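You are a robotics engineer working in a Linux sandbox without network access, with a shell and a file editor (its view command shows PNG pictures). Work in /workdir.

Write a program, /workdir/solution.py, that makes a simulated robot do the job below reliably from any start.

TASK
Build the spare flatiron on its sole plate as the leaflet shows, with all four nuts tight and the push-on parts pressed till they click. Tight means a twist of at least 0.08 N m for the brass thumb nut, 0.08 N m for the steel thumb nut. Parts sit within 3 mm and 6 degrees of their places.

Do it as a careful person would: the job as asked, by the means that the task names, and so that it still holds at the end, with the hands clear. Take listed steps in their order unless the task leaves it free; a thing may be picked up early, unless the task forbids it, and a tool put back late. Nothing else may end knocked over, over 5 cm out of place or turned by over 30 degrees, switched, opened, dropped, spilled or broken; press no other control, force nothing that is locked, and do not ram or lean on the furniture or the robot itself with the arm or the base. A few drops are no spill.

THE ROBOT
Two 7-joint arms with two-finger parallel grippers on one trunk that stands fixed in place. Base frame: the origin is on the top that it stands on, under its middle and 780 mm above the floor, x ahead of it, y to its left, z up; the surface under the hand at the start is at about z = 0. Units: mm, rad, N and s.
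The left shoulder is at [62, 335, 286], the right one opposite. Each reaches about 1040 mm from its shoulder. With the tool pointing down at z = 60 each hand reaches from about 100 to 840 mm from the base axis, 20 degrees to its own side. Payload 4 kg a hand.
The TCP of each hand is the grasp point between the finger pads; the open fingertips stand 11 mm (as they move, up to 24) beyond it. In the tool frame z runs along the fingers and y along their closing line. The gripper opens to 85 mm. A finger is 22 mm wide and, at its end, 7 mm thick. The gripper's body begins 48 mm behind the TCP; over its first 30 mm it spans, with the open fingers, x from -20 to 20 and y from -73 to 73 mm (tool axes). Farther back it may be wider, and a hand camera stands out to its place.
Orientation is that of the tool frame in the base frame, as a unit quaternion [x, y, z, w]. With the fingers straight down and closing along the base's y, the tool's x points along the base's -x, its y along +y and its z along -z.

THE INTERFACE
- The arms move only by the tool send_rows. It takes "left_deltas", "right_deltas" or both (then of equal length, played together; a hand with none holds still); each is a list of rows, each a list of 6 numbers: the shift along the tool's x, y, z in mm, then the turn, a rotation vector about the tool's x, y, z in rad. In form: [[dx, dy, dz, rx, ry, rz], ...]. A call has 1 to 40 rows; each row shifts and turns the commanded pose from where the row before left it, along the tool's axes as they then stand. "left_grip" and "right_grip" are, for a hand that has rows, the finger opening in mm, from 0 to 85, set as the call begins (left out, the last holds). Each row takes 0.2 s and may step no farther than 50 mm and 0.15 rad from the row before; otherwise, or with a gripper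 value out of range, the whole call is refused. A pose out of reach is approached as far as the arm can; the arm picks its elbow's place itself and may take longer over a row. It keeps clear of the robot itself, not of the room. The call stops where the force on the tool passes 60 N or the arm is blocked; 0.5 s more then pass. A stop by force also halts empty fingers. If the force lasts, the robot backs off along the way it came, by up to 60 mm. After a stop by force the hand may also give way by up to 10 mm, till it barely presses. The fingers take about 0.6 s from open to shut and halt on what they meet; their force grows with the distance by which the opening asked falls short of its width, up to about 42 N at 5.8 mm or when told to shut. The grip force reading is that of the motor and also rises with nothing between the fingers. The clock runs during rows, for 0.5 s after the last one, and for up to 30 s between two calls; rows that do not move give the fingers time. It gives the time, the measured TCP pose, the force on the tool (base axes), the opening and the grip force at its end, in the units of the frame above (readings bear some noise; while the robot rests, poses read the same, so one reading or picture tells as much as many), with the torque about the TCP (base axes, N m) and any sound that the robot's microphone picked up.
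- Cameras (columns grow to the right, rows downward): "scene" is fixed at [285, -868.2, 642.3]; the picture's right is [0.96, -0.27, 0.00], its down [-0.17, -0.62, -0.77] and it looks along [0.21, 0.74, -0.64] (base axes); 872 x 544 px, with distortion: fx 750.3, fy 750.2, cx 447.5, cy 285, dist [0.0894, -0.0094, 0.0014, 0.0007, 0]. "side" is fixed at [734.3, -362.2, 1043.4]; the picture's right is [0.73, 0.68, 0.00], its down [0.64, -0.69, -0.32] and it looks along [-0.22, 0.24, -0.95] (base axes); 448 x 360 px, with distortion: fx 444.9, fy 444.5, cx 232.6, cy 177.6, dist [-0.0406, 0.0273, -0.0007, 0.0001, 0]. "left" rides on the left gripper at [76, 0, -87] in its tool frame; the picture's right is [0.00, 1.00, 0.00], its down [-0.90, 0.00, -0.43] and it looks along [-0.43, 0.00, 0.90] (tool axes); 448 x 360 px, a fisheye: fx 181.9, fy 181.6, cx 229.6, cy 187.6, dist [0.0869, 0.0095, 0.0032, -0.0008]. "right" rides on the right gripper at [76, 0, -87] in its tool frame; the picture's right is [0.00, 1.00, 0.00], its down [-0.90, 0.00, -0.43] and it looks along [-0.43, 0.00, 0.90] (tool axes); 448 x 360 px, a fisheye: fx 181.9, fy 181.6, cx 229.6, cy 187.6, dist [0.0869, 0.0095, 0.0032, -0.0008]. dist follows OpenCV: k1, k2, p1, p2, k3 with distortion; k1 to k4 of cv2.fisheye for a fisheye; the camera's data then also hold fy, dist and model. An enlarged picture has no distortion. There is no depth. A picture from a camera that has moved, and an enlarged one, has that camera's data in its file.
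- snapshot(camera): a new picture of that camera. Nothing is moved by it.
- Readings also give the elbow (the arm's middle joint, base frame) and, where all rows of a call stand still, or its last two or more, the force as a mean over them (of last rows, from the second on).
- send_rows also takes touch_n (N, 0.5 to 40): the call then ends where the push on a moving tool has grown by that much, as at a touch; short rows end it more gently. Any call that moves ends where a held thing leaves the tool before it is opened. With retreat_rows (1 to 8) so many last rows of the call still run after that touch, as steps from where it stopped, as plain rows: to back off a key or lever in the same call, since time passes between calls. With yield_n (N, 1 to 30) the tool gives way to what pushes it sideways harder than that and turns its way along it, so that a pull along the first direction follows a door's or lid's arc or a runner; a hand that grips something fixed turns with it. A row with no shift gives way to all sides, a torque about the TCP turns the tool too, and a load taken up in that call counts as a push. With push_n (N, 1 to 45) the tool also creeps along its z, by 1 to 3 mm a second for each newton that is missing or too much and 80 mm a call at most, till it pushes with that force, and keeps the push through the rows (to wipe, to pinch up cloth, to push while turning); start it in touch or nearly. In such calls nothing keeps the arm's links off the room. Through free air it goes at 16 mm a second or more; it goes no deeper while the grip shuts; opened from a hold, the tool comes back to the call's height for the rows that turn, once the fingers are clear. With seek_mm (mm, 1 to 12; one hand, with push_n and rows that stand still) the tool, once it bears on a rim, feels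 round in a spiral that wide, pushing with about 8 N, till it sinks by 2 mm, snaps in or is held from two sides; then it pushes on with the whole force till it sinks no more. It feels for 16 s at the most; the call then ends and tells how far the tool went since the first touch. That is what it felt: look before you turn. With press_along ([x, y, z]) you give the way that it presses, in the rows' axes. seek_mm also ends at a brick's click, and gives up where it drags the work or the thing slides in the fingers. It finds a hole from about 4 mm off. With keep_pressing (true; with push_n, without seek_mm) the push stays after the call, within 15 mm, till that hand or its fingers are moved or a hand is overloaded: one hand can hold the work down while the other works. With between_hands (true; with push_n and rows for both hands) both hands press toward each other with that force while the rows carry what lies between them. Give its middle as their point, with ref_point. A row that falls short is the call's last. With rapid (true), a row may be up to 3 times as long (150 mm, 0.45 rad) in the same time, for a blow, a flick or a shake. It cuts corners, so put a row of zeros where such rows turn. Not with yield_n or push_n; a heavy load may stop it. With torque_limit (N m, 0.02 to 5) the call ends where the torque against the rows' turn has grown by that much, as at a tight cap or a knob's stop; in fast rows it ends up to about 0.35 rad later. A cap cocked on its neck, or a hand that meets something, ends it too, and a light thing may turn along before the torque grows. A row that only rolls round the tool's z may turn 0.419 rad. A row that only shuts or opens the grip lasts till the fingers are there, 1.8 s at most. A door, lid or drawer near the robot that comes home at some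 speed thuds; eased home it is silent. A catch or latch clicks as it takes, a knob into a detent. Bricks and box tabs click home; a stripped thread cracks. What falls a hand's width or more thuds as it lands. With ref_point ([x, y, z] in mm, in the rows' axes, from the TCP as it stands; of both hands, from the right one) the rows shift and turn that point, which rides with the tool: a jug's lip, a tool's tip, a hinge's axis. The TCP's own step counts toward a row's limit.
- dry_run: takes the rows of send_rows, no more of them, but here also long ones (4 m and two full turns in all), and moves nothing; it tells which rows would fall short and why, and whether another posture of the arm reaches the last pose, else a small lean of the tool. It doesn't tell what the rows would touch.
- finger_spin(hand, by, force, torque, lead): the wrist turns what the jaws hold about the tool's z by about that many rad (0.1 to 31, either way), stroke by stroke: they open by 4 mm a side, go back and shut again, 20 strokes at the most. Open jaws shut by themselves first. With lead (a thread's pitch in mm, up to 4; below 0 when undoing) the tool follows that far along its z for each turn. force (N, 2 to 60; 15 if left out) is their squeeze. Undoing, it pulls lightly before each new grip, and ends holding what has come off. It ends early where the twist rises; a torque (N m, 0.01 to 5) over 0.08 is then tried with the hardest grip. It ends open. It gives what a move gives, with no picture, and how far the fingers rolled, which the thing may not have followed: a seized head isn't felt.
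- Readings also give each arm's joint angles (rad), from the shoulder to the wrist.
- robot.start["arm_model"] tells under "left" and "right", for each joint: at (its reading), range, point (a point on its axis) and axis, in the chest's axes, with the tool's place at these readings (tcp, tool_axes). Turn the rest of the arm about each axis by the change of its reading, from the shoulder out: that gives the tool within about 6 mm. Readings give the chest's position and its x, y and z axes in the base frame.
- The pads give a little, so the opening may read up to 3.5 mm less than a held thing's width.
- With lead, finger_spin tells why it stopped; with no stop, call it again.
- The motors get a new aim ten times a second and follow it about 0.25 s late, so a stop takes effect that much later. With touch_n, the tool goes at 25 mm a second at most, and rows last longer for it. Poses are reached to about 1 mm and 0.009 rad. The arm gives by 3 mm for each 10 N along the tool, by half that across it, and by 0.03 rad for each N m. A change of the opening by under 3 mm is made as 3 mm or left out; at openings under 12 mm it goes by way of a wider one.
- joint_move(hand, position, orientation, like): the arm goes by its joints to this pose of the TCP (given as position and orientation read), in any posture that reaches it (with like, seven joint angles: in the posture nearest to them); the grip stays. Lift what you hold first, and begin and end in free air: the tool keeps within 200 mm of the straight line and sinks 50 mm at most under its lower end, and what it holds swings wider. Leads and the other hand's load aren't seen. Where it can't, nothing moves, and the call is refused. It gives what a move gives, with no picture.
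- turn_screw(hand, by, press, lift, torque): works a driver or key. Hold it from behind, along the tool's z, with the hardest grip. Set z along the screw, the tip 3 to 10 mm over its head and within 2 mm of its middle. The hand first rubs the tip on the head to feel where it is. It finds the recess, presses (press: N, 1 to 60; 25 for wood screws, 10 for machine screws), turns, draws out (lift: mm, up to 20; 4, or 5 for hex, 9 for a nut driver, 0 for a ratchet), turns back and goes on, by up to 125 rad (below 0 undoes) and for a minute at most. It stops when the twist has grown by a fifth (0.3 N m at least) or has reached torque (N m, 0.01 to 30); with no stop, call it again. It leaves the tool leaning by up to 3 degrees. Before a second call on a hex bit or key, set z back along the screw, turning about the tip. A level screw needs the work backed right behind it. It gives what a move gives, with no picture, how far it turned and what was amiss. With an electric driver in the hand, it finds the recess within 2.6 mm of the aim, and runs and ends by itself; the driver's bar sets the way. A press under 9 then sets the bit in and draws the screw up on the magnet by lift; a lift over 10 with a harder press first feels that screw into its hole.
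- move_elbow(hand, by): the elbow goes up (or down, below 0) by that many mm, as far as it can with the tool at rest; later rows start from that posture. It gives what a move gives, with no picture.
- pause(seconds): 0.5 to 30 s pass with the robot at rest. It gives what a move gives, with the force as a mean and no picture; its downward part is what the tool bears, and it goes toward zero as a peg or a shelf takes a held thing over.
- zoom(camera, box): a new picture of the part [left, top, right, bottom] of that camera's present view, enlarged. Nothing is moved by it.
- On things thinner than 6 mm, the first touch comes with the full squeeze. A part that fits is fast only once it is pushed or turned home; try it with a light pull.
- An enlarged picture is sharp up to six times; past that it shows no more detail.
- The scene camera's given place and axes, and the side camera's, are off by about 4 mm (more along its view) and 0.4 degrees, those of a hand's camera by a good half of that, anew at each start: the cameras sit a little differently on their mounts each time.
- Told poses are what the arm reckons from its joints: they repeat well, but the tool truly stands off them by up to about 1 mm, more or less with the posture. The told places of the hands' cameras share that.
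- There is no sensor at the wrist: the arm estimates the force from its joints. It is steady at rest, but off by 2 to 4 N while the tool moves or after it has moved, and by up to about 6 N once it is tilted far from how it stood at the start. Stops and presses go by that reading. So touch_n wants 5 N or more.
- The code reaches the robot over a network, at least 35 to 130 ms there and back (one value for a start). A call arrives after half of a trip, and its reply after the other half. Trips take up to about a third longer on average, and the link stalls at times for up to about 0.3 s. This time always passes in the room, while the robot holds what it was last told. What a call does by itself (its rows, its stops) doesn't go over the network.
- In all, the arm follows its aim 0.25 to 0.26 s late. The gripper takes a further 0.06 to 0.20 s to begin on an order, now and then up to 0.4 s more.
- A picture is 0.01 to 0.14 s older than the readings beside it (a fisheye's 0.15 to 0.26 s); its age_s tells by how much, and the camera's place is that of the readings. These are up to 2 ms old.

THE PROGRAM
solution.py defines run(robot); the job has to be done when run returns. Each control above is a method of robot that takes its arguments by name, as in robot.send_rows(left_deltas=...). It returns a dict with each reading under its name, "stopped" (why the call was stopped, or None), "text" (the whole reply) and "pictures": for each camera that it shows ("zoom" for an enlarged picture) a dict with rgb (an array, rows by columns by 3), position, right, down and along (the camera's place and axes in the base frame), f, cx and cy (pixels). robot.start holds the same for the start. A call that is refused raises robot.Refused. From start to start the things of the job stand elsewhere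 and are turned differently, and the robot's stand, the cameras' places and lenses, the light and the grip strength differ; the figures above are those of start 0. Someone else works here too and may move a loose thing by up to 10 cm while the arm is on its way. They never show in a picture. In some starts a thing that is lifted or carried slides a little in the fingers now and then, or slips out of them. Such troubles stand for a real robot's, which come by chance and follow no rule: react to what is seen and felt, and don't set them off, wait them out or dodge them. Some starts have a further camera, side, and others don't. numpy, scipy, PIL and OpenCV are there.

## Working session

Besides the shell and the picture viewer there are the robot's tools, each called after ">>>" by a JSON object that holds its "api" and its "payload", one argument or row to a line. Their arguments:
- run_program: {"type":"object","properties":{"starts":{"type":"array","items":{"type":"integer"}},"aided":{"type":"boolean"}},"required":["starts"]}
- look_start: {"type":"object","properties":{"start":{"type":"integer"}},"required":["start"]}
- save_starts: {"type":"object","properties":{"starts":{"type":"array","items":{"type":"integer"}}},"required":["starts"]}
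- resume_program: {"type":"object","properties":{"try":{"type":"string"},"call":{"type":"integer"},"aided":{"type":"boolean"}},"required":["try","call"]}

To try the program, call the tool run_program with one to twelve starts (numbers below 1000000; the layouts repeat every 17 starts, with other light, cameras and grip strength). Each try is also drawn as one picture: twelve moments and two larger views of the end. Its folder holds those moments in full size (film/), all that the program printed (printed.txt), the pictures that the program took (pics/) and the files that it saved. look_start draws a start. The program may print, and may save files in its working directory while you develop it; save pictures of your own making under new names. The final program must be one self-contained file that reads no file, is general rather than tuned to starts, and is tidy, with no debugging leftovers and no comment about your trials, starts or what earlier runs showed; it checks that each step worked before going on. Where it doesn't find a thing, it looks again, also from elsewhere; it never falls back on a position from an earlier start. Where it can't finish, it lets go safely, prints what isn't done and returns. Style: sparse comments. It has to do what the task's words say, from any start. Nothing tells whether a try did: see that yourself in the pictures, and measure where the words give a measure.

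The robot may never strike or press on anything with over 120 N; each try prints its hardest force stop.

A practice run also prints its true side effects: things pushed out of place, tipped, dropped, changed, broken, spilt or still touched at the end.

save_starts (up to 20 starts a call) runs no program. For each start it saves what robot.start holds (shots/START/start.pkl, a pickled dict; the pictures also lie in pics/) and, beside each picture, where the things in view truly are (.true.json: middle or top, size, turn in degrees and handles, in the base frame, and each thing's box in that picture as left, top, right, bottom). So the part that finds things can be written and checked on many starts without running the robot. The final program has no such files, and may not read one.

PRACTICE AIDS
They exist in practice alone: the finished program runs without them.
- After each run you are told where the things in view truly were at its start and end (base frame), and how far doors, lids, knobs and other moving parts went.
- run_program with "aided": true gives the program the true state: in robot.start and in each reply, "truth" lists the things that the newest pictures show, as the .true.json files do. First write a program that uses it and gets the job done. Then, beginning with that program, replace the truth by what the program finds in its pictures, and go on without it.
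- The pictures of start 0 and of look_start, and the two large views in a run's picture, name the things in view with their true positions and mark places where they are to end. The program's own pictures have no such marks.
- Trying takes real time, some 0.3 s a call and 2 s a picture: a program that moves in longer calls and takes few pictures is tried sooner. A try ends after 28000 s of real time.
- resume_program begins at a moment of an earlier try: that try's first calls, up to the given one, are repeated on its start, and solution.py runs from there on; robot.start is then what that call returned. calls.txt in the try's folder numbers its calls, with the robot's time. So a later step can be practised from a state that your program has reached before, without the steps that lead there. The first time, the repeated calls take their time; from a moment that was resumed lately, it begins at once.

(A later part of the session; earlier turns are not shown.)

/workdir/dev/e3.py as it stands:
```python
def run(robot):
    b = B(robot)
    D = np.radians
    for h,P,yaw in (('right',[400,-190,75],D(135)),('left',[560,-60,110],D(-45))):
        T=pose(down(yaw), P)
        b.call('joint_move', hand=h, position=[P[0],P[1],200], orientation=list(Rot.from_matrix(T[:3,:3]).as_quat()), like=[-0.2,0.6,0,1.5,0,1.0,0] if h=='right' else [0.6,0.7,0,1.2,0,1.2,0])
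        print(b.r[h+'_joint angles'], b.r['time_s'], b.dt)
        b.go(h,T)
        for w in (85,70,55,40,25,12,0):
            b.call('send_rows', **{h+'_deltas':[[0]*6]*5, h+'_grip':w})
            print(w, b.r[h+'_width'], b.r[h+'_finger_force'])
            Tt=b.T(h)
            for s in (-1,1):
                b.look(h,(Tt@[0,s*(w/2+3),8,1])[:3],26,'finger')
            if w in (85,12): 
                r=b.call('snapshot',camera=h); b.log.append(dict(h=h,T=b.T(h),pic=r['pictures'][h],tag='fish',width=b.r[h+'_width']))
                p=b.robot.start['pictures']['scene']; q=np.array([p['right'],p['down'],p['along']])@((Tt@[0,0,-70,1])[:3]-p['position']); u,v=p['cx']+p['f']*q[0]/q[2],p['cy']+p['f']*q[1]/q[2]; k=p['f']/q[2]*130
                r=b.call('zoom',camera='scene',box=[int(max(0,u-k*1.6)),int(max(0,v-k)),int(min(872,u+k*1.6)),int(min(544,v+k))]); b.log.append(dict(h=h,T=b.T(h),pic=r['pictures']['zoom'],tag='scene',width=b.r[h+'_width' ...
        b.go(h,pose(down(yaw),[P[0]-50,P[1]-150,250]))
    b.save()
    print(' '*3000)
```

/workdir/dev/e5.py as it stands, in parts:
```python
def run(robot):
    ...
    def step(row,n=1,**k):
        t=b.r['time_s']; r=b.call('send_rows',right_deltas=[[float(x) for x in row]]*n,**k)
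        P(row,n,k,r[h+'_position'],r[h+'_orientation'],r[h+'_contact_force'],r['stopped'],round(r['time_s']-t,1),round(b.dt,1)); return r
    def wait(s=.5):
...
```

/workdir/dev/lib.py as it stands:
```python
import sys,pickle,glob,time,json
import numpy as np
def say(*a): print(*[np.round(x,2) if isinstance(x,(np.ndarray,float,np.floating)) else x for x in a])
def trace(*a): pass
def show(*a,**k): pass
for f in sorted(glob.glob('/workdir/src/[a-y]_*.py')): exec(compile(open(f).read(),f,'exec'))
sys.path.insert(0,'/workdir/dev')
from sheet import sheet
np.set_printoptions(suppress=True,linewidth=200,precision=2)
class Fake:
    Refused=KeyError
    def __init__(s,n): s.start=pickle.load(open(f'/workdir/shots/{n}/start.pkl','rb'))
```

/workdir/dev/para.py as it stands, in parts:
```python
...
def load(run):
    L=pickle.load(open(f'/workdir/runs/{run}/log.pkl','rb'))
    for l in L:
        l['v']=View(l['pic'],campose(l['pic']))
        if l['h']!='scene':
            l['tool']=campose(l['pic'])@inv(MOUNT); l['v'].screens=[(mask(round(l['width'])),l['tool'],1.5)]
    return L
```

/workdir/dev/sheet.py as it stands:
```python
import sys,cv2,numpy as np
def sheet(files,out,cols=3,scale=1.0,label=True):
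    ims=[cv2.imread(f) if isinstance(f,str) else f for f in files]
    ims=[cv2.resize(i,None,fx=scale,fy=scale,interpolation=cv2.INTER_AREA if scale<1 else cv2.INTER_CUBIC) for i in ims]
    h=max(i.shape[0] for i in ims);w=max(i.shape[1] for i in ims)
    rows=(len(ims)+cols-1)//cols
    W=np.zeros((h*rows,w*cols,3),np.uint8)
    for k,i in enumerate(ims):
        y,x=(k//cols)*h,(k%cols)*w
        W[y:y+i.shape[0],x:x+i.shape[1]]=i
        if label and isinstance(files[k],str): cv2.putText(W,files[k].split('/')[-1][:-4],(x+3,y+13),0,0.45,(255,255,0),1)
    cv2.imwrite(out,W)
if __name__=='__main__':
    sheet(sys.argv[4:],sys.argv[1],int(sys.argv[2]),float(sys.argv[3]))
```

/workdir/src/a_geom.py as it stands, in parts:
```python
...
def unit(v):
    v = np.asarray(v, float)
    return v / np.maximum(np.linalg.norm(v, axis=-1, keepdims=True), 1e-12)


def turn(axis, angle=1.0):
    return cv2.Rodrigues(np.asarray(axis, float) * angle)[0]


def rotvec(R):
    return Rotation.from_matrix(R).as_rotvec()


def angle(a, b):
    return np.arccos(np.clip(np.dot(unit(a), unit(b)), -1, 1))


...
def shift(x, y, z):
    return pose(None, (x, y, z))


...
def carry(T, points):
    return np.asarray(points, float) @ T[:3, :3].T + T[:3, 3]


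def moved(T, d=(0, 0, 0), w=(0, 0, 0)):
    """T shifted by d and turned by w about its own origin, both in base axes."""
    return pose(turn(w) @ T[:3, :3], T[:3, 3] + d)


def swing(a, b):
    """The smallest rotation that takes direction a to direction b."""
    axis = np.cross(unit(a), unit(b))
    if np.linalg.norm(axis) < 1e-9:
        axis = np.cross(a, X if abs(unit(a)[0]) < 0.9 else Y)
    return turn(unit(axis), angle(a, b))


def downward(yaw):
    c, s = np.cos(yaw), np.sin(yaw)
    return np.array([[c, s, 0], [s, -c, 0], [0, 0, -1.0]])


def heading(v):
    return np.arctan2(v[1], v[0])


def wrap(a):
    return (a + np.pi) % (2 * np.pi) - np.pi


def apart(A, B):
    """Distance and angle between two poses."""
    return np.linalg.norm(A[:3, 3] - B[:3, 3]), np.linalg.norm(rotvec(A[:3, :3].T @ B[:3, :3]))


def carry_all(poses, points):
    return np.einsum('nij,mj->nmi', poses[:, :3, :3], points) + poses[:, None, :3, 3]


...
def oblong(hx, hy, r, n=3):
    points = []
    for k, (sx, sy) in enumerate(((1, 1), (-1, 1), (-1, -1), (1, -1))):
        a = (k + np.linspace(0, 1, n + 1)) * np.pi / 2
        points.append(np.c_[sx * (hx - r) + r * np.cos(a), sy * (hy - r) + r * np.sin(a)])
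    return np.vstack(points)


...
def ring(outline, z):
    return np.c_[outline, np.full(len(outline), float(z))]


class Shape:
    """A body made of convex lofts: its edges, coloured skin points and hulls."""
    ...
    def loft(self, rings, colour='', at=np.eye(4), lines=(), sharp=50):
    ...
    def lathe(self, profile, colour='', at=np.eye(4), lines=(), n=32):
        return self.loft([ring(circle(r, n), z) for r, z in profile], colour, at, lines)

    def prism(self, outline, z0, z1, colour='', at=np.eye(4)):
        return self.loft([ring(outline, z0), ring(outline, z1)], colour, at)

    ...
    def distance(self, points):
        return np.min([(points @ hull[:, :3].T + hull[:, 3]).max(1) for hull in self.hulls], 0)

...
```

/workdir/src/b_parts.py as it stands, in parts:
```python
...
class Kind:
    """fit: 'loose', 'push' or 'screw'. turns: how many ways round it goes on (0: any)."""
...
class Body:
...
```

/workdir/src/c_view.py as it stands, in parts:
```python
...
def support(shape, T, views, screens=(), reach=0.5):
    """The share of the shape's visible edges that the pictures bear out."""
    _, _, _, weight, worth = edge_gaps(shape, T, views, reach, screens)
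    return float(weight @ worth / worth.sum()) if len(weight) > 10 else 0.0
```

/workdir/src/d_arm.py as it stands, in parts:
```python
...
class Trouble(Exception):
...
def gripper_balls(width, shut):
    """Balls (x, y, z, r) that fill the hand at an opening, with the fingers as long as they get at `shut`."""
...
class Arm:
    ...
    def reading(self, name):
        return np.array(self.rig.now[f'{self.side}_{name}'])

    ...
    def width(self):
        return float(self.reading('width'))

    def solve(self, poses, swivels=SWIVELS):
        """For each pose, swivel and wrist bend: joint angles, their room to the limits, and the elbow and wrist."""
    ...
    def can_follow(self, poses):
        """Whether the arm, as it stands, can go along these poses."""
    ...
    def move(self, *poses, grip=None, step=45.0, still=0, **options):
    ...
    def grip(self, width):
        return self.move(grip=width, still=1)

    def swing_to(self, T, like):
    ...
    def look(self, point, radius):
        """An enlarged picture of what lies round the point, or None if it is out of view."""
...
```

```bash
cd /workdir && cat > src/e_plan.py <<'EOF'


PITCHES = rad(np.array([0, 12, -12, 23, -23, 33, -33, 39, -39, 45, -45, 51, -51, 56, -56]))
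HEADINGS = rad(np.arange(0, 360, 15))
SLACK, GAP = 10, 1.0


def lifted(T, height):
    return moved(T, (0, 0, height))


def backed(T, distance):
    return T @ shift(0, 0, -distance)


def between(A, B, long_way, step):
    """Poses from A to B with the hand's lean and heading changing evenly."""
    leans = [swing(-Z, T[:3, 2]) for T in (A, B)]
    a, b = (heading(S.T @ T[:3, 0]) for S, T in zip(leans, (A, B)))
    d = wrap(b - a)
    d -= long_way * np.copysign(2 * np.pi, d)
    u, v = map(rotvec, leans)
    n = int(max(np.linalg.norm((B - A)[:3, 3]) / step, (abs(d) + np.linalg.norm(v - u)) / 0.135)) + 1
    return np.array([pose(turn(u + t * (v - u)) @ downward(a + t * d), (A + t * (B - A))[:3, 3])
                     for t in np.linspace(0, 1, n + 1)])


def arch(heights):
    """The lowest concave line over these heights."""
    out, k = np.array(heights, float), np.arange(len(heights))
    for i in k:
        for j in k[i + 2:]:
            out[i:j] = np.maximum(out[i:j], np.interp(k[i:j], [i, j], [heights[i], heights[j]]))
    return out


class Grasp:
    def __init__(self, body, hold, T, merit):
        self.body, self.hold, self.merit = body, hold, merit
        self.inner = inv(body.pose) @ T
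        self.opening = min(hold.width + SLACK, 85)
        self.arm = self.goal = None

    @property
    def pose(self):
        return self.body.pose @ self.inner

    @property
    def sink(self):
        """How far the fingertips reach below the part's base."""
        ends = [(x, y * self.hold.width / 2, tip(self.hold.width)) for x in (PAD_HALF, -PAD_HALF) for y in (1, -1)]
        return -carry(self.inner, ends)[:, 2].min()


class World:
    """The board, all that is known to stand on or round it, and the ways between."""

    def __init__(self, arms, T, half):
        self.arms, self.half, self.bodies = arms, np.array(half), []
        self.board = Body(Kind('board', Shape(4).prism(oblong(*half, 1, 1), -BOARD_THICKNESS, 0, 'wood'), []), T)
        hx, hy = half
        behind = Shape(500).loft([ring(oblong(260, 150, 1, 1) + [0, hy + 175], -9),
                                  ring(oblong(260, 90, 1, 1) + [0, hy + 235], 310)])
        behind.prism(oblong(150, hy + 200, 1, 1) + [hx + 220, 200], -9, 110)
        behind.prism(oblong(200, 150, 1, 1) + [hx - 50, hy + 220], -9, 110)
        self.behind = Body(Kind('surroundings', behind, []), T)
        post = Kind('arm base', Shape(500).lathe([(58, 0), (58, 340)], n=12), [])
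        self.posts = [Body(post, shift(*arm.shoulder[:2], 0)) for arm in arms]

    def floor(self, points, margin=1.2):
        local = carry(inv(self.board.pose), points)
        top = self.board.pose[2, 3]
        return np.where((np.abs(local[..., :2]) < self.half + margin).all(-1), top, top - BOARD_THICKNESS)

    def clearance(self, poses, balls, skip=(), cap=8.0, bodies=None):
        """For each pose, how far the balls that ride with it stay from everything."""
        points = carry_all(poses, balls[:, :3]) if balls.ndim == 2 else balls[..., :3]
        radii = np.broadcast_to(balls[..., 3], points.shape[:2])
        gaps = np.minimum(points[..., 2] - radii - self.board.pose[2, 3] + BOARD_THICKNESS, cap)
        for body in [self.board, self.behind, *self.posts, *self.bodies] if bodies is None else bodies:
            if any(body is other for other in skip):
                continue
            corners = carry(body.pose, body.shape.corners)
            near = points[..., 2] - radii < corners[:, 2].max() + cap
            for k in (0, 1):
                near &= (points[..., k] + radii > corners[:, k].min() - cap) & (points[..., k] - radii < corners[:, k].max() + cap)
            if near.any():
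                gaps[near] = np.minimum(gaps[near], body.shape.distance(carry(inv(body.pose), points[near])) - radii[near])
        return gaps.min(1)

    def postures(self, arm, poses):
        """The best joint angles for each pose, and their merit (below 0: none will do)."""
        q, room, elbow, wrist = arm.solve(poses)
        merit = np.minimum(room, 0.55) + 0.45 - 0.22 * np.abs(np.tile(SWIVELS, 2)) - 0.12 * (q[..., 5] < 0)
        merit -= np.maximum(0, 0.3 - np.abs(q[..., 5]))
        good = room > 0.09
        links = [wrist[good] + t * (elbow - wrist)[good] for t in (0.2, 0.45, 0.7, 1)] + [(elbow[good] + arm.shoulder) / 2]
        balls = np.concatenate([np.stack(links, 1), np.full((good.sum(), 5, 1), 65.0)], -1)
        good[good] = (self.clearance(None, balls, bodies=[self.behind]) > 0) & (balls[..., 2].min(1) > 170)
        merit = np.where(good, np.maximum(merit, 0.01), -1)
        i, k = np.arange(len(poses)), merit.argmax(1)
        return q[i, k], merit[i, k]

    def route(self, arm, goal, balls, skip, step):
        """Paths from the hand to the goal, as low as is safe, the likelier first."""
        options = []
        for long_way in (0, 1):
            path = between(arm.aim, goal, long_way, step)
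            room = arm.solve(path, SWIVELS[3:6])[1]
            room = room[:, :3] if arm.reading('joint angles')[5] > 0 else room[:, 3:]
            q7 = arm.solve(path, [0.0])[0][:, 0, 6]
            jumps = np.abs(np.diff(q7)).max() > 2
            options.append((jumps + (room.max(1).min() < 0.05) + 0.5 * long_way, path))
        for _, path in sorted(options, key=lambda o: o[0]):
            raises = np.r_[0:100:10, 100:260:25]
            grid = np.array([lifted(T, h) for T in path for h in raises])
            tight = self.clearance(grid, balls, skip, 15).reshape(len(path), -1) < 14
            need = np.where(tight, np.r_[raises[1:], raises[-1]], 0).max(1)
            need = np.maximum(need, np.maximum(np.r_[need[1:], 0], np.r_[0, need[:-1]]))
            over = [lifted(T, h) for T, h in zip(path, arch(need))]
            yield over[:1] * (2 if need[0] else 0) + over[1:] + ([over[-1], goal] if need[-1] else [])

    def grasps(self, body, wanted, shallow):
        """Ways to pinch the body; wanted(hold, lean) picks by the angle between the hand and the part's axis."""
        R, found = body.pose[:3, :3], []
        for hold in body.kind.holds:
            if hold.line is None:
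                level = unit(np.cross(Z, R[:, 2])) if body.tilt > 0.05 else unit(np.cross(R[:, 2], X))
                lines = [turn(R[:, 2], a) @ level for a in HEADINGS]
            else:
                lines = [R @ hold.line, -R @ hold.line]
            for line in lines:
                if abs(line[2]) > 0.55:
                    continue
                down = unit(line * line[2] - Z)
                ways = [turn(line, a) @ down for a in PITCHES]
                if abs(line @ R[:, 2]) < 0.01 and body.tilt < 0.7:
                    ways = [-R[:, 2]] + [w for w in ways if angle(w, -R[:, 2]) > 0.05]
                for way in ways:
                    if wanted(hold, angle(way, -R[:, 2])):
                        found += self.pad_places(body, hold, np.c_[np.cross(line, way), line, way], shallow)
        return found

    def pad_places(self, body, hold, R, shallow):
        """For a hand turned to R, the best depth at each offset along the pads' width."""
        middle = carry(body.pose, hold.middle)
        x, _, z = ((carry(body.pose, hold.patch) - middle) @ R).T
        s, e = np.meshgrid(np.arange(-12, 12.1, 2), np.arange(-2, 14.1, 0.5), indexing='ij')
        inside = (np.abs(x - s[..., None]) < PAD_HALF - 0.4) & (z < e[..., None] - 0.2)
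        n = np.maximum(inside.sum(-1), 1)
        mx, mz = inside @ x / n, inside @ z / n
        cover = np.sqrt(12 * np.maximum(inside @ (x * x + z * z) / n - mx * mx - mz * mz, 0))
        bite = np.minimum(e - mz, PAD_HALF - np.abs(mx - s))
        ends = [(a, side * (hold.width / 2 + b), 0) for a in (-PAD_HALF, 0, PAD_HALF) for side in (1, -1)
                for b in (0, SLACK / 2, SLACK / 2 + PAD_THICK)]
        ends = middle + (np.stack([s, 0 * s, e], -1)[..., None, :] + ends) @ R.T
        sink = -carry(inv(body.pose), ends)[..., 2].min(-1)
        good = (ends[..., 2] - self.floor(ends) > GAP).all(-1) & (cover > 3.5) & (bite > 1.1)
        merit = np.minimum(cover, 16) / 4 + np.minimum(bite, 5) / 1.5 - np.abs(s) / 15 - e / 50
        merit = np.where(good, merit - shallow * np.maximum(sink + GAP, 0), -99)
        return [Grasp(body, hold, pose(R, middle + R @ [s[i, j], 0, e[i, j] - tip(hold.width)]), merit[i, j])
                for i, j in enumerate(merit.argmax(1)) if merit[i, j] > 0]

    def rate(self, arm, poses, grasp, skip=(), lift=0.0):
        """The merit of standing at each pose with the fingers parted (-99: not possible)."""
        merit = self.postures(arm, poses)[1]
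        good = merit > 0
        above = np.array([lifted(T, lift) if lift else backed(T, 45) for T in poses[good]]).reshape(-1, 4, 4)
        merit[good] = np.minimum(merit[good], self.postures(arm, above)[1])
        good = merit > 0
        balls = gripper_balls(grasp.opening, grasp.hold.width)
        free = np.zeros(len(poses))
        free[good] = np.minimum(self.clearance(poses[good], balls, [self.board, *skip], 5) ,
                                self.clearance(poses[good], balls, bodies=[self.board]) + 4)
        free[good] = np.minimum(free[good], 5)
        return np.where(good & (free > 0.6), 4 * merit + 2 * np.sqrt(np.maximum(free, 0)), -99)

    def choose(self, grasps, goals, active, lift):
        """The best of the grasps, with an arm and one of goals(grasp), a list of (pose of the part, bonus)."""
        options = []
        for arm in self.arms:
            for hold in {g.hold for g in grasps}:
                same = [g for g in grasps if g.hold is hold]
                poses = np.array([g.pose for g in same])
                for g, T, merit in zip(same, poses, self.rate(arm, poses, same[0])):
                    if merit > 0:
                        ease = (arm is active) * (1.2 - 0.35 * apart(arm.aim, T)[1]) - 1.2 * angle(T[:3, 2], -Z)
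                        options.append((g.merit + merit + ease, arm, g))
        best, seen = (-50, None), {}
        for merit, arm, g in sorted(options, key=lambda o: -o[0]):
            if merit + 8.5 < best[0] or len(seen) > 150:
                break
            flat = pose(turn(Z, -heading(g.inner[:3, 1]))) if g.body.kind.turns == 0 else np.eye(4)
            key = arm.side, (flat @ g.inner).round(1).tobytes()
            if key not in seen:
                places, bonus = goals(g, flat)
                merits = self.rate(arm, places @ g.inner, g, [g.body], lift) + bonus if len(places) else [-99]
                seen[key] = np.max(merits), places[np.argmax(merits)] @ inv(flat) if len(places) else None
            if merit + seen[key][0] > best[0]:
                best = merit + seen[key][0], (g, arm, seen[key][1] @ flat)
        if best[1] is None:
            return None
        g, g.arm, g.goal = best[1]
        return g
EOF
cat > /tmp/t.py <<'EOF'
exec(open('/workdir/dev/lib.py').read())
exec(open('/workdir/dev/truth.py').read())
EOF
cat > dev/truth.py <<'EOF'
TRUE_KINDS = {'element': ELEMENT, 'plate': PLATE, 'spacer': SPACER, 'thermostat': THERMOSTAT, 'block': BLOCK, 'cover': COVER,
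              'deck': DECK, 'spindle': SPINDLE, 'fuse': FUSE, 'knob': KNOB, 'handle': HANDLE, 'bulb': BULB}
def true_kind(t):
    w = t['name'].split()
    return (BRASS if w[0] == 'brass' else STEEL) if w[-1] == 'nut' else TRUE_KINDS.get(w[-1])
def true_poses(t):
    k = true_kind(t)
    out = []
    for sign in ((1, -1) if t['tilt'] > 3 else (1,)):
        R = turn(Z, rad(t['yaw'])) @ turn(X, sign * rad(t['tilt']))
        out.append(pose(R, np.array(t['centre']) - R @ k.middle))
    return k, out
def shot_truth(n):
    T = {}
    for f in glob.glob(f'/workdir/shots/{n}/pics/*.true.json'):
        t = json.load(open(f))
        for x in (t if isinstance(t, list) else t['things']): T[(x['name'], tuple(x['centre']))] = x
    return list(T.values())
EOF
python3 - <<'EOF'
exec(open('/workdir/dev/lib.py').read()); exec(open('/workdir/dev/truth.py').read())
for n in range(17):
    print(n,[(t['name'].split()[-1],t['centre'],t['yaw'],t['tilt']) for t in shot_truth(n) if t['name'].split()[-1] in ('handle','bulb','spindle')])
EOF
```

```text
0 [('spindle', [264.0, -375.0, 6.0], 78.0, 90), ('handle', [749.0, -26.0, 22.0], -129.0, 91), ('bulb', [616.0, 16.0, 15.0], -102.0, 90)]
1 [('spindle', [345.0, -121.0, 15.0], 179.0, 90), ('handle', [827.0, 90.0, 22.0], 88.0, 91), ('bulb', [651.0, -51.0, 15.0], 149.0, 90)]
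2 [('spindle', [333.0, -179.0, 15.0], -131.0, 90), ('handle', [740.0, 100.0, 22.0], -151.0, 91), ('bulb', [582.0, 65.0, 15.0], -145.0, 90)]
3 [('spindle', [389.0, -373.0, 15.0], -146.0, 90), ('handle', [752.0, 51.0, 22.0], 90.0, 91), ('bulb', [672.0, -58.0, 15.0], -178.0, 90)]
4 [('spindle', [349.0, -78.0, 15.0], 127.0, 90), ('handle', [790.0, 40.0, 22.0], 8.0, 91), ('bulb', [553.0, -76.0, 15.0], -152.0, 90)]
5 [('spindle', [600.0, -194.0, 9.0], -2.0, 77), ('handle', [730.0, -15.0, 22.0], 63.0, 91), ('bulb', [597.0, 33.0, 15.0], 155.0, 90)]
6 [('spindle', [249.0, -342.0, 6.0], -18.0, 90), ('handle', [701.0, -40.0, 22.0], 65.0, 91), ('bulb', [545.0, -53.0, 15.0], -24.0, 90)]
7 [('spindle', [400.0, -366.0, 15.0], -95.0, 90), ('handle', [743.0, 5.0, 22.0], 71.0, 91), ('bulb', [578.0, 67.0, 15.0], 144.0, 90)]
8 [('spindle', [251.0, -307.0, 15.0], -161.0, 90), ('handle', [753.0, 112.0, 22.0], -95.0, 91), ('bulb', [685.0, -15.0, 15.0], -172.0, 90)]
9 [('spindle', [232.0, -316.0, 6.0], 117.0, 90), ('handle', [794.0, 81.0, 22.0], 58.0, 91), ('bulb', [662.0, -2.0, 15.0], -124.0, 90)]
10 [('spindle', [302.0, -388.0, 9.0], -122.0, 121), ('handle', [742.0, 71.0, 47.0], 45.0, 0), ('bulb', [642.0, -130.0, 15.0], -172.0, 90)]
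11 [('spindle', [412.0, -266.0, 15.0], 2.0, 90), ('handle', [767.0, 20.0, 22.0], 47.0, 91), ('bulb', [702.0, -66.0, 15.0], 161.0, 90)]
12 [('spindle', [438.0, -158.0, 15.0], -28.0, 90), ('handle', [749.0, 122.0, 22.0], 18.0, 91), ('bulb', [562.0, -16.0, 15.0], 77.0, 90)]
13 [('spindle', [355.0, -97.0, 15.0], 177.0, 90), ('handle', [718.0, 47.0, 22.0], 54.0, 91), ('bulb', [815.0, 39.0, 15.0], 62.0, 87)]
14 [('spindle', [367.0, -118.0, 15.0], -168.0, 90), ('handle', [742.0, 71.0, 47.0], 45.0, 0), ('bulb', [555.0, -99.0, 15.0], 4.0, 88)]
15 [('spindle', [217.0, -280.0, 15.0], -11.0, 90), ('handle', [742.0, 71.0, 47.0], 45.0, 0), ('bulb', [590.0, -33.0, 15.0], 26.0, 90)]
16 [('spindle', [436.0, -311.0, 15.0], -95.0, 90), ('handle', [771.0, 109.0, 22.0], -124.0, 91), ('bulb', [640.0, 11.0, 15.0], -160.0, 90)]
```

```bash
cd /workdir && cat > src/g_job.py <<'EOF'


def at_rest(kind, R):
    """The nearest way for the part to rest on something level."""
    up = R[2]
    if kind.turns == 0 and abs(up[2]) < 0.75:
        face = unit(up * [1, 1, 0])
    else:
        face = np.eye(3)[np.abs(up).argmax()] * np.sign(up[np.abs(up).argmax()])
    return swing(R @ face, Z) @ R


def resting(kind, R, place):
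    """The pose with this turn that has the part's middle over the place and its underside on it."""
    return pose(R, np.r_[place[:2] - (R @ kind.middle)[:2], place[2] - (kind.shape.corners @ R[2]).min()])


class Builder:
    def __init__(self, rig, world, sole):
        self.rig, self.world, self.sole = rig, world, sole
        self.active, self.built, self.fixed = None, {}, [sole]

    def screens(self, *but):
        return [(b.shape, b.pose, 0.3) for b in self.world.bodies if not any(b is other for other in but)]

    def park(self, arm):
        side = np.sign(arm.shoulder[1])
        T = pose(downward(side * 0.4), arm.shoulder + [300, side * 130, 45])
        if apart(arm.aim, T)[0] > 20:
            self.travel(arm, T)

    def take_over(self, arm):
        if arm is not self.active:
            for other in self.rig.arms:
                if other is not arm:
                    self.park(other)
            self.active = arm

    def travel(self, arm, goal, grasp=None, grip=None, still=0):
        """Takes the hand to the goal, over whatever lies between."""
        width = max(arm.width, grip or 0)
        balls, skip = gripper_balls(5 * round(width / 5), 5 * round(min(arm.width, grip or 85) / 5)), []
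        if grasp:
            corners = carry(inv(grasp.inner), grasp.body.shape.corners)
            corners = corners[np.linspace(0, len(corners) - 1, min(len(corners), 70)).astype(int)]
            balls, skip = np.vstack([balls, np.c_[corners, np.ones(len(corners))]]), [grasp.body]
        posture = self.world.postures(arm, goal[None])[0][0]
        change = np.abs(posture - arm.reading('joint angles'))
        if abs(posture[1]) < 0.3:
            change[:3] *= 0.4
        step = 30 if grasp else 45
        if grasp or change.max() < 1.0:
            for path in self.world.route(arm, goal, balls, skip, step):
                if arm.can_follow(path):
                    return self.go(arm, *path, grip=grip, step=step, still=still)
        height = 60 + max(carry(b.pose, b.shape.corners)[:, 2].max() for b in self.world.bodies if b not in skip)
        start, end = (lifted(T, max(0, height - (carry(T, balls[:, :3])[:, 2] - balls[:, 3]).min())) for T in (arm.aim, goal))
        if start[2, 3] > arm.aim[2, 3] or grip is not None:
            self.go(arm, start, grip=grip, step=step)
        if not arm.swing_to(end, posture):
            raise Trouble('the arm found no way')
        self.go(arm, goal, step=step, still=still)

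    def go(self, arm, *poses, **options):
        reply = arm.move(*poses, **options)
        if reply['stopped'] or apart(arm.pose, poses[-1])[0] > 6:
            raise Trouble(reply['stopped'] or 'the hand fell short')

    def vantage(self, arm, hover, offsets, balls, skip=()):
        """Of the poses at these offsets (hand's axes) from the hover, those that the hand can take."""
        poses = np.array([lifted(T, max(0, hover[2, 3] - T[2, 3])) for T in (hover @ shift(*o) for o in offsets)])
        halfway = np.array([moved(T, (hover - T)[:3, 3] / 2) for T in poses])
        free = np.minimum(*(self.world.clearance(p, balls, skip) for p in (poses, halfway)))
        return poses[(self.world.postures(arm, poses)[1] > 0) & (free > 3)]

    def observe(self, arm, kind, T):
        if kind.radius < 40:
            spots = [(kind.middle, kind.radius + 7)]
        else:
            spots = [((x, 0, kind.size[2] * (0.5 if kind is HANDLE else 1)), 46 if kind is HANDLE else 40) for x in (48, -52)]
        return [view for view in (arm.look(carry(T, p), r) for p, r in spots) if view]

    # Planning

    def seat_of(self, step):
        return (self.built[step.host] if step.host else self.sole).pose @ step.seat

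    def plan_seat(self, step, body):
        kind = body.kind
        straight = kind.turns or kind.fit == 'screw' or body.tilt < 0.7

        def wanted(hold, lean):
            return hold is kind.holds[0] and (lean < 0.01 if straight else 0.6 < lean < 1.6)

        def goals(grasp, flat):
            spins = [0, np.pi][:kind.turns] or HEADINGS
            places = np.array([self.seat_of(step) @ pose(turn(Z, a)) @ flat for a in spins])
            bonus = 0
            if kind.fit == 'screw':
                balls = gripper_balls(grasp.opening, grasp.hold.width)
                bonus = np.min([self.world.clearance(places @ pose(turn(Z, a)) @ grasp.inner, balls, [body], 4)
                                for a in (-0.75, -0.4, 0.4, 0.75)], 0)
            return places, bonus

        grasps = [g for g in self.world.grasps(body, wanted, 9) if g.sink < 0.05 - GAP]
        return self.world.choose(grasps, goals, self.active, step.rise + 12)

    def spots(self, body):
        """Free places on the board, well within reach."""
        world = self.world
        hx, hy = world.half - 45 - 0.4 * body.kind.radius
        places = carry(world.board.pose, [(x, y, 0) for x in np.arange(-hx, hx, 20) for y in np.arange(-hy, hy, 20)])
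        balls = np.c_[places + [0, 0, 4], np.zeros(len(places))][:, None]
        free = world.clearance(None, balls + [0, 0, 200, 0], cap=0) * 0 + 60 + body.kind.radius
        for other in world.bodies:
            if other is not body:
                free = np.minimum(free, other.shape.distance(carry(inv(other.pose), balls[:, 0, :3])))
        away = np.linalg.norm(places - self.sole.pose[:3, 3], axis=1)
        merit = np.minimum(free - body.kind.radius, 45) - away / 12
        chosen = []
        for k in np.argsort(-merit):
            if free[k] > 0.8 * body.kind.radius + 15 and all(np.linalg.norm(places[k] - c) > 70 for c in chosen):
                chosen.append(places[k])
                if len(chosen) == 4:
                    break
        return chosen

    def plan_move(self, body, stand):
        """A grasp and a free place to put the part down: upright, or as it lies now but handier."""
        kind, spots = body.kind, self.spots(body)
        R = np.eye(3) if stand else at_rest(kind, body.pose[:3, :3])
        places = np.array([resting(kind, turn(Z, a) @ R, p) for p in spots for a in HEADINGS[::2]])
        bonus = np.repeat(-0.2 * np.arange(len(spots)), 12)
        outline = np.c_[kind.shape.corners[::5], np.zeros(len(kind.shape.corners[::5]))]
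        bonus = np.where(self.world.clearance(places, outline, bodies=[b for b in self.world.bodies if b is not body], cap=20) > 12, bonus, -99)
        if abs(R[2, 2]) < 0.5:
            tops = places[:, :3, 2]
            hands = np.array([pose(np.c_[np.cross(np.cross(Z, t), -unit(t + Z)), np.cross(Z, t), -unit(t + Z)], T[:3, 3])
                              for t, T in zip(tops, places)])
            bonus += 5 * np.max([self.world.postures(arm, hands @ pose(turn(Z, a)))[1]
                                 for arm in self.rig.arms for a in (0, np.pi)], 0) - 5

        def wanted(hold, lean):
            if stand:
                return lean < 1.0 and (hold.line is None or hold.line[2] == 0)
            return hold.line is None or abs(hold.line @ R[2]) < 0.1

        def goals(grasp, flat):
            here = places
            if kind.turns == 0 and grasp.hold.line is None:
                line = places[0][:3, :3] @ grasp.inner[:3, 1]
                roll = np.arctan2(-line[2], np.cross(places[0][:3, 2], line)[2])
                here = places @ (flat if R[2, 2] > 0.5 else pose(turn(Z, wrap(2 * roll) / 2)))
            ends = [(x, y * grasp.hold.width / 2, tip(grasp.hold.width)) for x in (PAD_HALF, -PAD_HALF) for y in (1, -1)]
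            drop = max(0, spots[0][2] + GAP - carry(here[0] @ grasp.inner, ends)[:, 2].min())
            return np.array([lifted(T, drop) for T in here]), bonus - 0.1 * drop

        grasps = self.world.grasps(body, wanted, 0.5 if stand else 0)
        return self.world.choose(grasps, goals, self.active, 30) if spots else None

    def plan(self, step, body):
        """The next grasp, and whether it takes the part to its seat."""
        kind = body.kind
        flipped = body.pose @ pose(turn(X, np.pi), (0, 0, kind.size[2]))
        if kind.reversible and body.tilt > np.pi / 2:
            body.pose, flipped = flipped, body.pose
        grasp = self.plan_seat(step, body)
        if grasp:
            return grasp, True
        if body.tilt > 0.7:
            grasp = self.plan_move(body, True)
            if not grasp and kind.reversible:
                body.pose = flipped
                grasp = self.plan_move(body, True)
        return grasp or self.plan_move(body, False), False

    # Picking

    def measure(self, grasp):
        """Brings the hand over the part and fits its pose anew; tells whether it is still there."""
        arm, body = grasp.arm, grasp.body
        hover = self.hover(grasp)
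        balls = gripper_balls(grasp.opening, grasp.opening)
        aside = self.vantage(arm, hover, [(-55, 0, -10), (0, 50, -10), (0, -50, -10), (0, 0, -60)], balls)
        self.take_over(arm)
        views = []
        for T in [*aside[:1], hover]:
            if views:
                self.go(arm, T, still=3)
            else:
                self.travel(arm, T, grip=grasp.opening, still=3)
            views += self.observe(arm, body.kind, body.pose)
        screens = self.screens(body)
        fits = [fit(body.shape, T, views, (4, 3, 2, 1.5, 1, 0.7, 0.5, 0.5), [4, 4, 1.5, 0.02, 0.02, 0.1], screens=screens)
                for T in getattr(body, 'guesses', [body.pose])]
        scores = [support(body.shape, T, views, screens) for T in fits]
        T = fits[int(np.argmax(scores))]
        say('measure', body.kind.name, (carry(T, body.kind.middle) - body.middle), np.degrees(rotvec(T[:3, :3] @ body.pose[:3, :3].T)), np.array(scores))  #dev
        show('pick ' + body.kind.name, views, [(body, T)])  #dev
        level = at_rest(body.kind, T[:3, :3])
        if apart(pose(level), pose(T[:3, :3]))[1] < 0.035:
            T = pose(level, carry(T, body.kind.middle) - level @ body.kind.middle)
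        body.pose = T
        body.guesses = [T]
        return max(scores) > 0.25

    def hover(self, grasp):
        depth = (carry(inv(grasp.inner), grasp.body.shape.corners)[:, 2]).min()
        return backed(grasp.pose, np.clip(tip(grasp.hold.width) - depth + 14, 30, 65))

    def pick(self, grasp):
        arm, body, hold = grasp.arm, grasp.body, grasp.hold
        self.go(arm, self.hover(grasp), backed(grasp.pose, 25), grip=grasp.opening)
        arm.move(grasp.pose, step=5, touch_n=8)
        if apart(arm.pose, grasp.pose)[0] > 2:
            raise Trouble('the fingers met something')
        arm.grip(0)
        say('grip', arm.width, arm.reading('finger_force'), arm.reading('contact_force'), (inv(grasp.pose) @ arm.pose)[:3, 3])  #dev
        if abs(arm.width - hold.width) > 4:
            raise Trouble('the fingers did not close on the part')
        held = inv(arm.pose) @ body.pose
        line = held[:3, :3] @ hold.line if hold.line is not None else unit(Y - held[:3, 2] * held[1, 2])
        R = swing(line * np.sign(line[1]), Y) @ held[:3, :3]
        grasp.inner = inv(pose(R, carry(held, hold.middle) * [1, 0, 1] - R @ hold.middle))

    def check_hold(self, grasp, views):
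        """Fits the part's pose in the hand."""
        for view in views:
            view.camera, view.screens = grasp.arm.mount, [(view.screens[0][0], np.eye(4), 0.6)]
        body, was = grasp.body, inv(grasp.inner)
        T = fit(body.shape, was, views, (2, 1.5, 1, 0.7, 0.5, 0.5), [0.6, 0.3, 0.4, 0.006, 0.02, 0.006], pivot=grasp.hold.middle)
        free = fit(body.shape, was, views, (3, 2, 1.5, 1, 0.7, 0.5, 0.5), [5, 2, 5, 0.1, 0.2, 0.1], pivot=grasp.hold.middle)  #dev
        for F in (T, free): say('held', carry(F, grasp.hold.middle) - carry(was, grasp.hold.middle), np.degrees(rotvec(F[:3, :3] @ was[:3, :3].T)), support(body.shape, F, views), grasp.arm.width)  #dev
        show('held ' + body.kind.name, views, [(body, T)])  #dev
        grasp.inner = inv(T)

    def let_go(self, grasp):
        arm = grasp.arm
        grasp.body.pose = arm.pose @ inv(grasp.inner)
        arm.move(grip=grasp.opening, still=2)
        self.go(arm, self.hover(grasp), still=3)

    def put_down(self, grasp):
        arm, body = grasp.arm, grasp.body
        self.travel(arm, lifted(grasp.goal, 15) @ grasp.inner, grasp, still=3)
        self.check_hold(grasp, self.observe(arm, body.kind, arm.pose @ inv(grasp.inner)))
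        arm.move(lifted(grasp.goal, -3) @ grasp.inner, step=3, touch_n=6)
        self.let_go(grasp)
        body.pose = resting(body.kind, at_rest(body.kind, body.pose[:3, :3]), np.r_[body.middle[:2], self.world.board.pose[2, 3]])
        body.guesses = [body.pose]

    # Seating

    def aim_at_pins(self, step, grasp, spin):
        """Looks at the pins from both sides and fits the pose of the part that bears them."""
        arm, body = grasp.arm, grasp.body
        host = self.built[step.host] if step.host else self.sole
        hover = lifted(self.seat_of(step) @ spin, step.rise + 12) @ grasp.inner
        out = 28 + (body.kind.size[1] if body.kind.radius > 40 else grasp.hold.width) * 0.65
        offsets = [(0, out, 0), (0, -out, 0), (-out, 0, 0), (0, out, -30), (0, -out, -30), (0, 0, -50)]
        places = self.vantage(arm, hover, offsets, gripper_balls(grasp.opening, grasp.hold.width), [body])[:2]
        views = []
        for T in sorted(places, key=lambda T: apart(T, arm.aim)[0]):
            if views:
                self.go(arm, T, step=30, still=3)
            else:
                self.travel(arm, T, grasp, still=3)
            pins = carry(host.pose, step.pins - [0, 0, 4])
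            if np.linalg.norm(pins[0] - pins[-1]) < 40:
                pins = [pins.mean(0)]
            for view in filter(None, (arm.look(p, 16 if len(step.pins) == len(pins) else 26) for p in pins)):
                view.screens.append((body.shape, view.tool @ inv(grasp.inner), 1.0))
                views.append(view)
        screens = self.screens(host, body)
        yaw = 0.01 if len(step.pins) > 1 else 1e-4
        T = fit(host.shape, host.pose, views, (2.5, 2, 1.5, 1, 0.7, 0.5, 0.4), [1.5, 1.5, 0.7, 1e-4, 1e-4, yaw],
                screens=screens, pivot=step.pins.mean(0))
        say('pins', carry(T, step.pins.mean(0)) - carry(host.pose, step.pins.mean(0)), np.degrees(rotvec(T[:3, :3] @ host.pose[:3, :3].T)), support(host.shape, T, views, screens))  #dev
        show('pins ' + body.kind.name, views, [(host, T)], screens)  #dev
        change = T @ inv(host.pose)
        for other in self.fixed:
            other.pose = change @ other.pose

    def offset(self, step, grasp):
        """Where the held part's base is, from its seat."""
        return (grasp.arm.pose @ inv(grasp.inner) - self.seat_of(step))[:3, 3]

    def seat(self, name, step, grasp):
        arm, body = grasp.arm, grasp.body
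        spin = pose((inv(self.seat_of(step)) @ grasp.goal)[:3, :3])
        self.aim_at_pins(step, grasp, spin)
        self.go(arm, lifted(self.seat_of(step) @ spin, step.rise + 8) @ grasp.inner, step=30, still=3)
        self.check_hold(grasp, self.observe(arm, body.kind, arm.pose @ inv(grasp.inner)))
        home = self.seat_of(step) @ spin
        self.go(arm, lifted(home, step.rise + 3) @ grasp.inner, step=4)
        say('over', self.offset(step, grasp), arm.reading('contact_force'))  #dev
        arm.move(lifted(home, -4) @ grasp.inner, step=4, touch_n=6)
        say('touch', self.offset(step, grasp), arm.reading('contact_force'))  #dev
        experiment(self, step, grasp, home)  #dev
        self.let_go(grasp)
        views = self.observe(arm, body.kind, body.pose)
        screens = self.screens(body)
        T = fit(body.shape, body.pose, views, (2, 1.5, 1, 0.7, 0.5), [0.4, 0.4, 2, 0.02, 0.02, 0.02], screens=screens)
        say('seated', (T - home)[:3, 3], np.degrees(rotvec(T[:3, :3] @ home[:3, :3].T)), support(body.shape, T, views, screens))  #dev
        show('seated ' + body.kind.name, views, [(body, T)], screens)  #dev
        body.pose = pose(home[:3, :3], T[:3, 3])
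        self.built[name] = body
        self.fixed.append(body)

    def build(self, name):
        step = LEAFLET[name]
        body = min((b for b in self.world.bodies if b.kind is step.kind and b not in self.fixed), key=lambda b: b.tilt)
        for _ in range(4):
            fresh = False
            while True:
                grasp, direct = self.plan(step, body)
                if grasp is None:
                    raise Trouble('no grasp')
                distance, twist = apart(grasp.arm.aim, self.hover(grasp))
                if fresh and distance < 25 and twist < 0.4:
                    break
                fresh = self.measure(grasp)
                if not fresh:
                    raise Trouble('not there')
            say('plan', name, direct, grasp.arm.side, 'tool', grasp.pose[:3, 2], 'inner', grasp.inner[:3, 3], 'goal', (grasp.goal @ grasp.inner)[:3, [0, 2]].T.ravel())  #dev
            self.pick(grasp)
            if direct:
                return self.seat(name, step, grasp)
            self.put_down(grasp)
        raise Trouble('no way to the seat')
EOF
sed -i 's/self.clearance(poses\[good\], balls, \[self.board, \*skip\], 5) ,/self.clearance(poses[good], balls, [self.board, *skip], 5),/' src/e_plan.py
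cat >> dev/truth.py <<'EOF'
def true_world(rig, things):
    el = [t for t in things if 'element' in t['name']][0]
    o = np.array(el['centre']) - [244, -152, 18]; o[2] = 0
    I = pose(turn(Z, rad(45)), np.array([477, -25, 16]) + o)
    world = World(rig.arms, I @ shift(0, -27.5, -7), (375, 162.5))
    sole, jig = Body(SOLE, I), Body(JIG, I)
    world.bodies = [sole, jig]
    for t in things:
        k, Ts = true_poses(t)
        if 3 < t['tilt'] < 60:
            p = carry(inv(world.board.pose), t['centre']); a = int(np.argmax(np.abs(p[:2]) - world.half))
            out = world.board.pose[:3, a] * np.sign(p[a]); R = turn(np.cross(Z, out), rad(t['tilt'])) @ turn(Z, rad(t['yaw']))
            Ts = [pose(R, np.array(t['centre']) - R @ k.middle)]
        b = Body(k, Ts[-1]); b.guesses = Ts; world.bodies.append(b)
    if things and [t for t in things if t['centre'] == [749, -26, 22]]:
        R = swing(Z, turn(Z, rad(-2.2)) @ [8.9, 26, 0]); world.bodies.append(Body(CAP, pose(R, (790.1, 144.9, 18.5))))
        R = swing(Z, [34.4, -12, 0]); world.bodies.append(Body(SLEEVE, pose(R, (791.5, 98.6, 17))))
        h = [b for b in world.bodies if b.kind is HANDLE][0]; h.pose = h.guesses[0]
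    B = Builder(rig, world, sole); B.fixed.append(jig)
    return B
EOF
cat > dev/t_plan.py <<'EOF'
exec(open('/workdir/dev/lib.py').read()); exec(open('/workdir/dev/truth.py').read())
for n in map(int,sys.argv[1:]):
    rig=Rig(Fake(n)); B=true_world(rig,shot_truth(n)); print('layout',n)
    for name,step in LEAFLET.items():
        bs=[b for b in B.world.bodies if b.kind is step.kind and b not in B.fixed]
        if not bs: continue
        body=bs[0]; line=f'  {name:16s}'
        for k in range(4):
            t=time.time(); g,direct=B.plan(step,body); dt=time.time()-t
            if g is None: line+=' NO GRASP'; break
            G=g.goal@g.inner
            line+=f" | {'seat' if direct else 'move'} {g.arm.side[0]} w{g.hold.width:.0f} m{g.merit:.1f} tilt {np.degrees(angle(g.pose[:3,2],-Z)):.0f}->{np.degrees(angle(G[:3,2],-Z)):.0f} x@{np.degrees(heading(G[:3,0]))-45:.0f} z@{np.degrees(heading(G[:3,2]))-45:.0f} sink {g.sink:.1f} {dt:.1f}s"
            B.active=g.arm; g.arm.aim=G
            if direct: break
            body.pose=resting(body.kind,g.goal[:3,:3],np.r_[carry(g.goal,body.kind.middle)[:2],9])
        body.pose=B.seat_of(step); B.built[name]=body; B.fixed.append(body)
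        print(line)
EOF
python3 dev/t_plan.py 0 7
```

```text
layout 0
  element          | seat l w56 m5.3 tilt 0->0 x@-180 z@-45 sink -1.0 0.1s
  plate            | seat l w56 m6.3 tilt 0->0 x@-180 z@-45 sink -1.0 0.0s
  left brass nut   NO GRASP
  right brass nut  | seat l w16 m4.8 tilt 0->0 x@135 z@-45 sink -1.5 0.4s
  spacer           | seat r w14 m3.8 tilt 0->0 x@120 z@-45 sink -1.5 0.7s
  thermostat       | seat r w18 m6.3 tilt 0->0 x@0 z@-45 sink -2.0 0.0s
  spindle          NO GRASP
  block            | seat l w42 m7.3 tilt 0->0 x@-180 z@-45 sink -2.5 0.0s
  fuse             | seat r w12 m6.5 tilt 0->0 x@-150 z@-45 sink -1.0 0.6s
  cover            | seat l w58 m7.2 tilt 0->0 x@-180 z@-45 sink -32.0 0.0s
  deck             | seat l w58 m6.9 tilt 0->0 x@-180 z@-45 sink -1.0 0.0s
  front steel nut  | seat r w17 m5.7 tilt 0->0 x@90 z@-45 sink -2.0 0.1s
  rear steel nut   | seat r w17 m5.7 tilt 0->0 x@90 z@-45 sink -2.0 0.1s
  knob             | seat r w36 m5.7 tilt 0->0 x@90 z@-45 sink -2.0 0.1s
  handle           NO GRASP
  bulb             | seat r w12 m4.5 tilt 0->90 x@71 z@60 sink -2.8 0.1s
  sleeve           NO GRASP
  cap              NO GRASP
layout 7
  element          | seat l w56 m5.3 tilt 0->0 x@-180 z@-45 sink -1.0 0.1s
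  plate            | seat l w56 m6.3 tilt 0->0 x@-180 z@-45 sink -1.0 0.0s
  left brass nut   | seat r w16 m4.9 tilt 0->0 x@-150 z@-45 sink -1.5 1.1s
  right brass nut  | seat r w16 m4.9 tilt 0->0 x@-45 z@-45 sink -1.5 1.1s
  spacer           | seat r w14 m3.8 tilt 0->0 x@120 z@-45 sink -1.5 0.6s
  thermostat       | seat r w18 m6.3 tilt 0->0 x@0 z@-45 sink -2.0 0.0s
  spindle          | seat r w12 m5.4 tilt 12->78 x@75 z@75 sink -2.5 0.1s
  block            NO GRASP
  fuse             NO GRASP
  cover            | seat l w58 m7.2 tilt 0->0 x@-180 z@-45 sink -32.0 0.0s
  deck             | seat l w58 m6.9 tilt 0->0 x@-180 z@-45 sink -1.0 0.0s
  front steel nut  | seat l w17 m5.7 tilt 0->0 x@-210 z@-45 sink -2.0 0.1s
  rear steel nut   NO GRASP
  knob             | seat l w36 m5.7 tilt 0->0 x@135 z@-45 sink -2.0 0.3s
  handle           NO GRASP
  bulb             NO GRASP
```

```bash
cd /workdir && cat > /tmp/t.py <<'EOF'
exec(open('/workdir/dev/lib.py').read()); exec(open('/workdir/dev/truth.py').read())
rig=Rig(Fake(0)); B=true_world(rig,shot_truth(0)); W=B.world
for kind in (BRASS,SPINDLE,HANDLE,SLEEVE,CAP):
    body=[b for b in W.bodies if b.kind is kind][0]
    sp=B.spots(body); print(kind.name,'spots',[carry(inv(B.sole.pose),s).round() for s in sp])
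    gs=W.grasps(body,lambda h,l:True,0)
    for hold in kind.holds:
        same=[g for g in gs if g.hold is hold]
        if not same: print('  none'); continue
        P=np.array([g.pose for g in same]); balls=gripper_balls(same[0].opening,hold.width)
        print('  n',len(same),'ik',[(W.postures(a,P)[1]>0).sum() for a in rig.arms],'rate',[(W.rate(a,P,same[0])>0).sum() for a in rig.arms],{b.kind.name:int((W.clearance(P,balls,bodies=[b])<.6).sum()) for b in [W.behind,*W.posts,*W.bodies] if (W.clearance(P,balls,bodies=[b])<.6).any()})
EOF
python3 /tmp/t.py
```

```text
brass nut spots [array([  14., -101.,   -7.]), array([ -66., -141.,   -7.]), array([94., 79., -7.]), array([  74., -141.,   -7.])]
  n 96 ik [np.int64(96), np.int64(0)] rate [np.int64(86), np.int64(0)] {'surroundings': 7, 'arm base': 7, 'sole plate': 7, 'jig': 7, 'heating element': 7, 'pressure plate': 7, 'spacer': 7, 'thermostat': 7, 'terminal block': 7, 'cover': 7, 'deck': 7, 'brass nut': 7, 'spindle': 7, 'fuse': 7, 'steel nut': 7, 'knob': 7, 'handle': 7, 'bulb': 7, 'lamp cap': 7, 'cord sleeve': 7}
  n 46 ik [np.int64(32), np.int64(0)] rate [np.int64(30), np.int64(0)] {'surroundings': 4, 'arm base': 4, 'sole plate': 4, 'jig': 4, 'heating element': 4, 'pressure plate': 4, 'spacer': 4, 'thermostat': 4, 'terminal block': 4, 'cover': 4, 'deck': 4, 'brass nut': 4, 'spindle': 4, 'fuse': 4, 'steel nut': 4, 'knob': 4, 'handle': 4, 'bulb': 4, 'lamp cap': 4, 'cord sleeve': 4}
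spindle spots [array([ 36., -99.,  -7.]), array([96., 81., -7.]), array([ -84., -139.,   -7.]), array([-244.,  -99.,   -7.])]
  n 176 ik [np.int64(80), np.int64(0)] rate [np.int64(75), np.int64(0)] {'surroundings': 10, 'arm base': 10, 'sole plate': 10, 'jig': 10, 'heating element': 10, 'pressure plate': 10, 'spacer': 10, 'thermostat': 10, 'terminal block': 10, 'cover': 10, 'deck': 10, 'brass nut': 10, 'spindle': 10, 'fuse': 10, 'steel nut': 10, 'knob': 10, 'handle': 10, 'bulb': 10, 'lamp cap': 10, 'cord sleeve': 10}
handle spots []
  none
  n 338 ik [np.int64(156), np.int64(0)] rate [np.int64(150), np.int64(0)] {'surroundings': 6, 'arm base': 6, 'sole plate': 6, 'jig': 6, 'heating element': 6, 'pressure plate': 6, 'spacer': 6, 'thermostat': 6, 'terminal block': 6, 'cover': 6, 'deck': 6, 'brass nut': 6, 'spindle': 6, 'fuse': 6, 'steel nut': 6, 'knob': 6, 'handle': 6, 'bulb': 6, 'lamp cap': 6, 'cord sleeve': 21}
  n 390 ik [np.int64(206), np.int64(110)] rate [np.int64(151), np.int64(84)] {'surroundings': 16, 'arm base': 16, 'sole plate': 16, 'jig': 16, 'heating element': 16, 'pressure plate': 16, 'spacer': 16, 'thermostat': 16, 'terminal block': 16, 'cover': 16, 'deck': 16, 'brass nut': 16, 'spindle': 16, 'fuse': 16, 'steel nut': 16, 'knob': 16, 'handle': 41, 'bulb': 32, 'lamp cap': 16, 'cord sleeve': 16}
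  n 390 ik [np.int64(0), np.int64(0)] rate [np.int64(0), np.int64(0)] {'surroundings': 16, 'arm base': 16, 'sole plate': 16, 'jig': 16, 'heating element': 16, 'pressure plate': 16, 'spacer': 16, 'thermostat': 16, 'terminal block': 16, 'cover': 16, 'deck': 41, 'brass nut': 16, 'spindle': 16, 'fuse': 16, 'steel nut': 16, 'knob': 16, 'handle': 41, 'bulb': 16, 'lamp cap': 16, 'cord sleeve': 16}
cord sleeve spots [array([  18., -117.,   -7.]), array([ -82., -137.,   -7.]), array([-242.,  -97.,   -7.]), array([-142.,   63.,   -7.])]
  n 358 ik [np.int64(48), np.int64(86)] rate [np.int64(29), np.int64(70)] {'surroundings': 8, 'arm base': 8, 'sole plate': 8, 'jig': 8, 'heating element': 8, 'pressure plate': 8, 'spacer': 8, 'thermostat': 8, 'terminal block': 8, 'cover': 14, 'deck': 25, 'brass nut': 8, 'spindle': 8, 'fuse': 8, 'steel nut': 8, 'knob': 8, 'handle': 8, 'bulb': 8, 'lamp cap': 8, 'cord sleeve': 8}
lamp cap spots [array([ 36., -99.,  -7.]), array([96., 81., -7.]), array([ -84., -139.,   -7.]), array([-244.,  -99.,   -7.])]
  n 656 ik [np.int64(108), np.int64(0)] rate [np.int64(71), np.int64(0)] {'surroundings': 290, 'arm base': 12, 'sole plate': 12, 'jig': 12, 'heating element': 12, 'pressure plate': 12, 'spacer': 12, 'thermostat': 12, 'terminal block': 12, 'cover': 12, 'deck': 12, 'brass nut': 12, 'spindle': 12, 'fuse': 12, 'steel nut': 12, 'knob': 12, 'handle': 51, 'bulb': 12, 'lamp cap': 12, 'cord sleeve': 12}
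  n 294 ik [np.int64(0), np.int64(108)] rate [np.int64(0), np.int64(72)] {'surroundings': 35, 'arm base': 10, 'sole plate': 10, 'jig': 10, 'heating element': 10, 'pressure plate': 10, 'spacer': 10, 'thermostat': 10, 'terminal block': 10, 'cover': 41, 'deck': 10, 'brass nut': 10, 'spindle': 10, 'fuse': 10, 'steel nut': 10, 'knob': 10, 'handle': 10, 'bulb': 10, 'lamp cap': 10, 'cord sleeve': 10}
```

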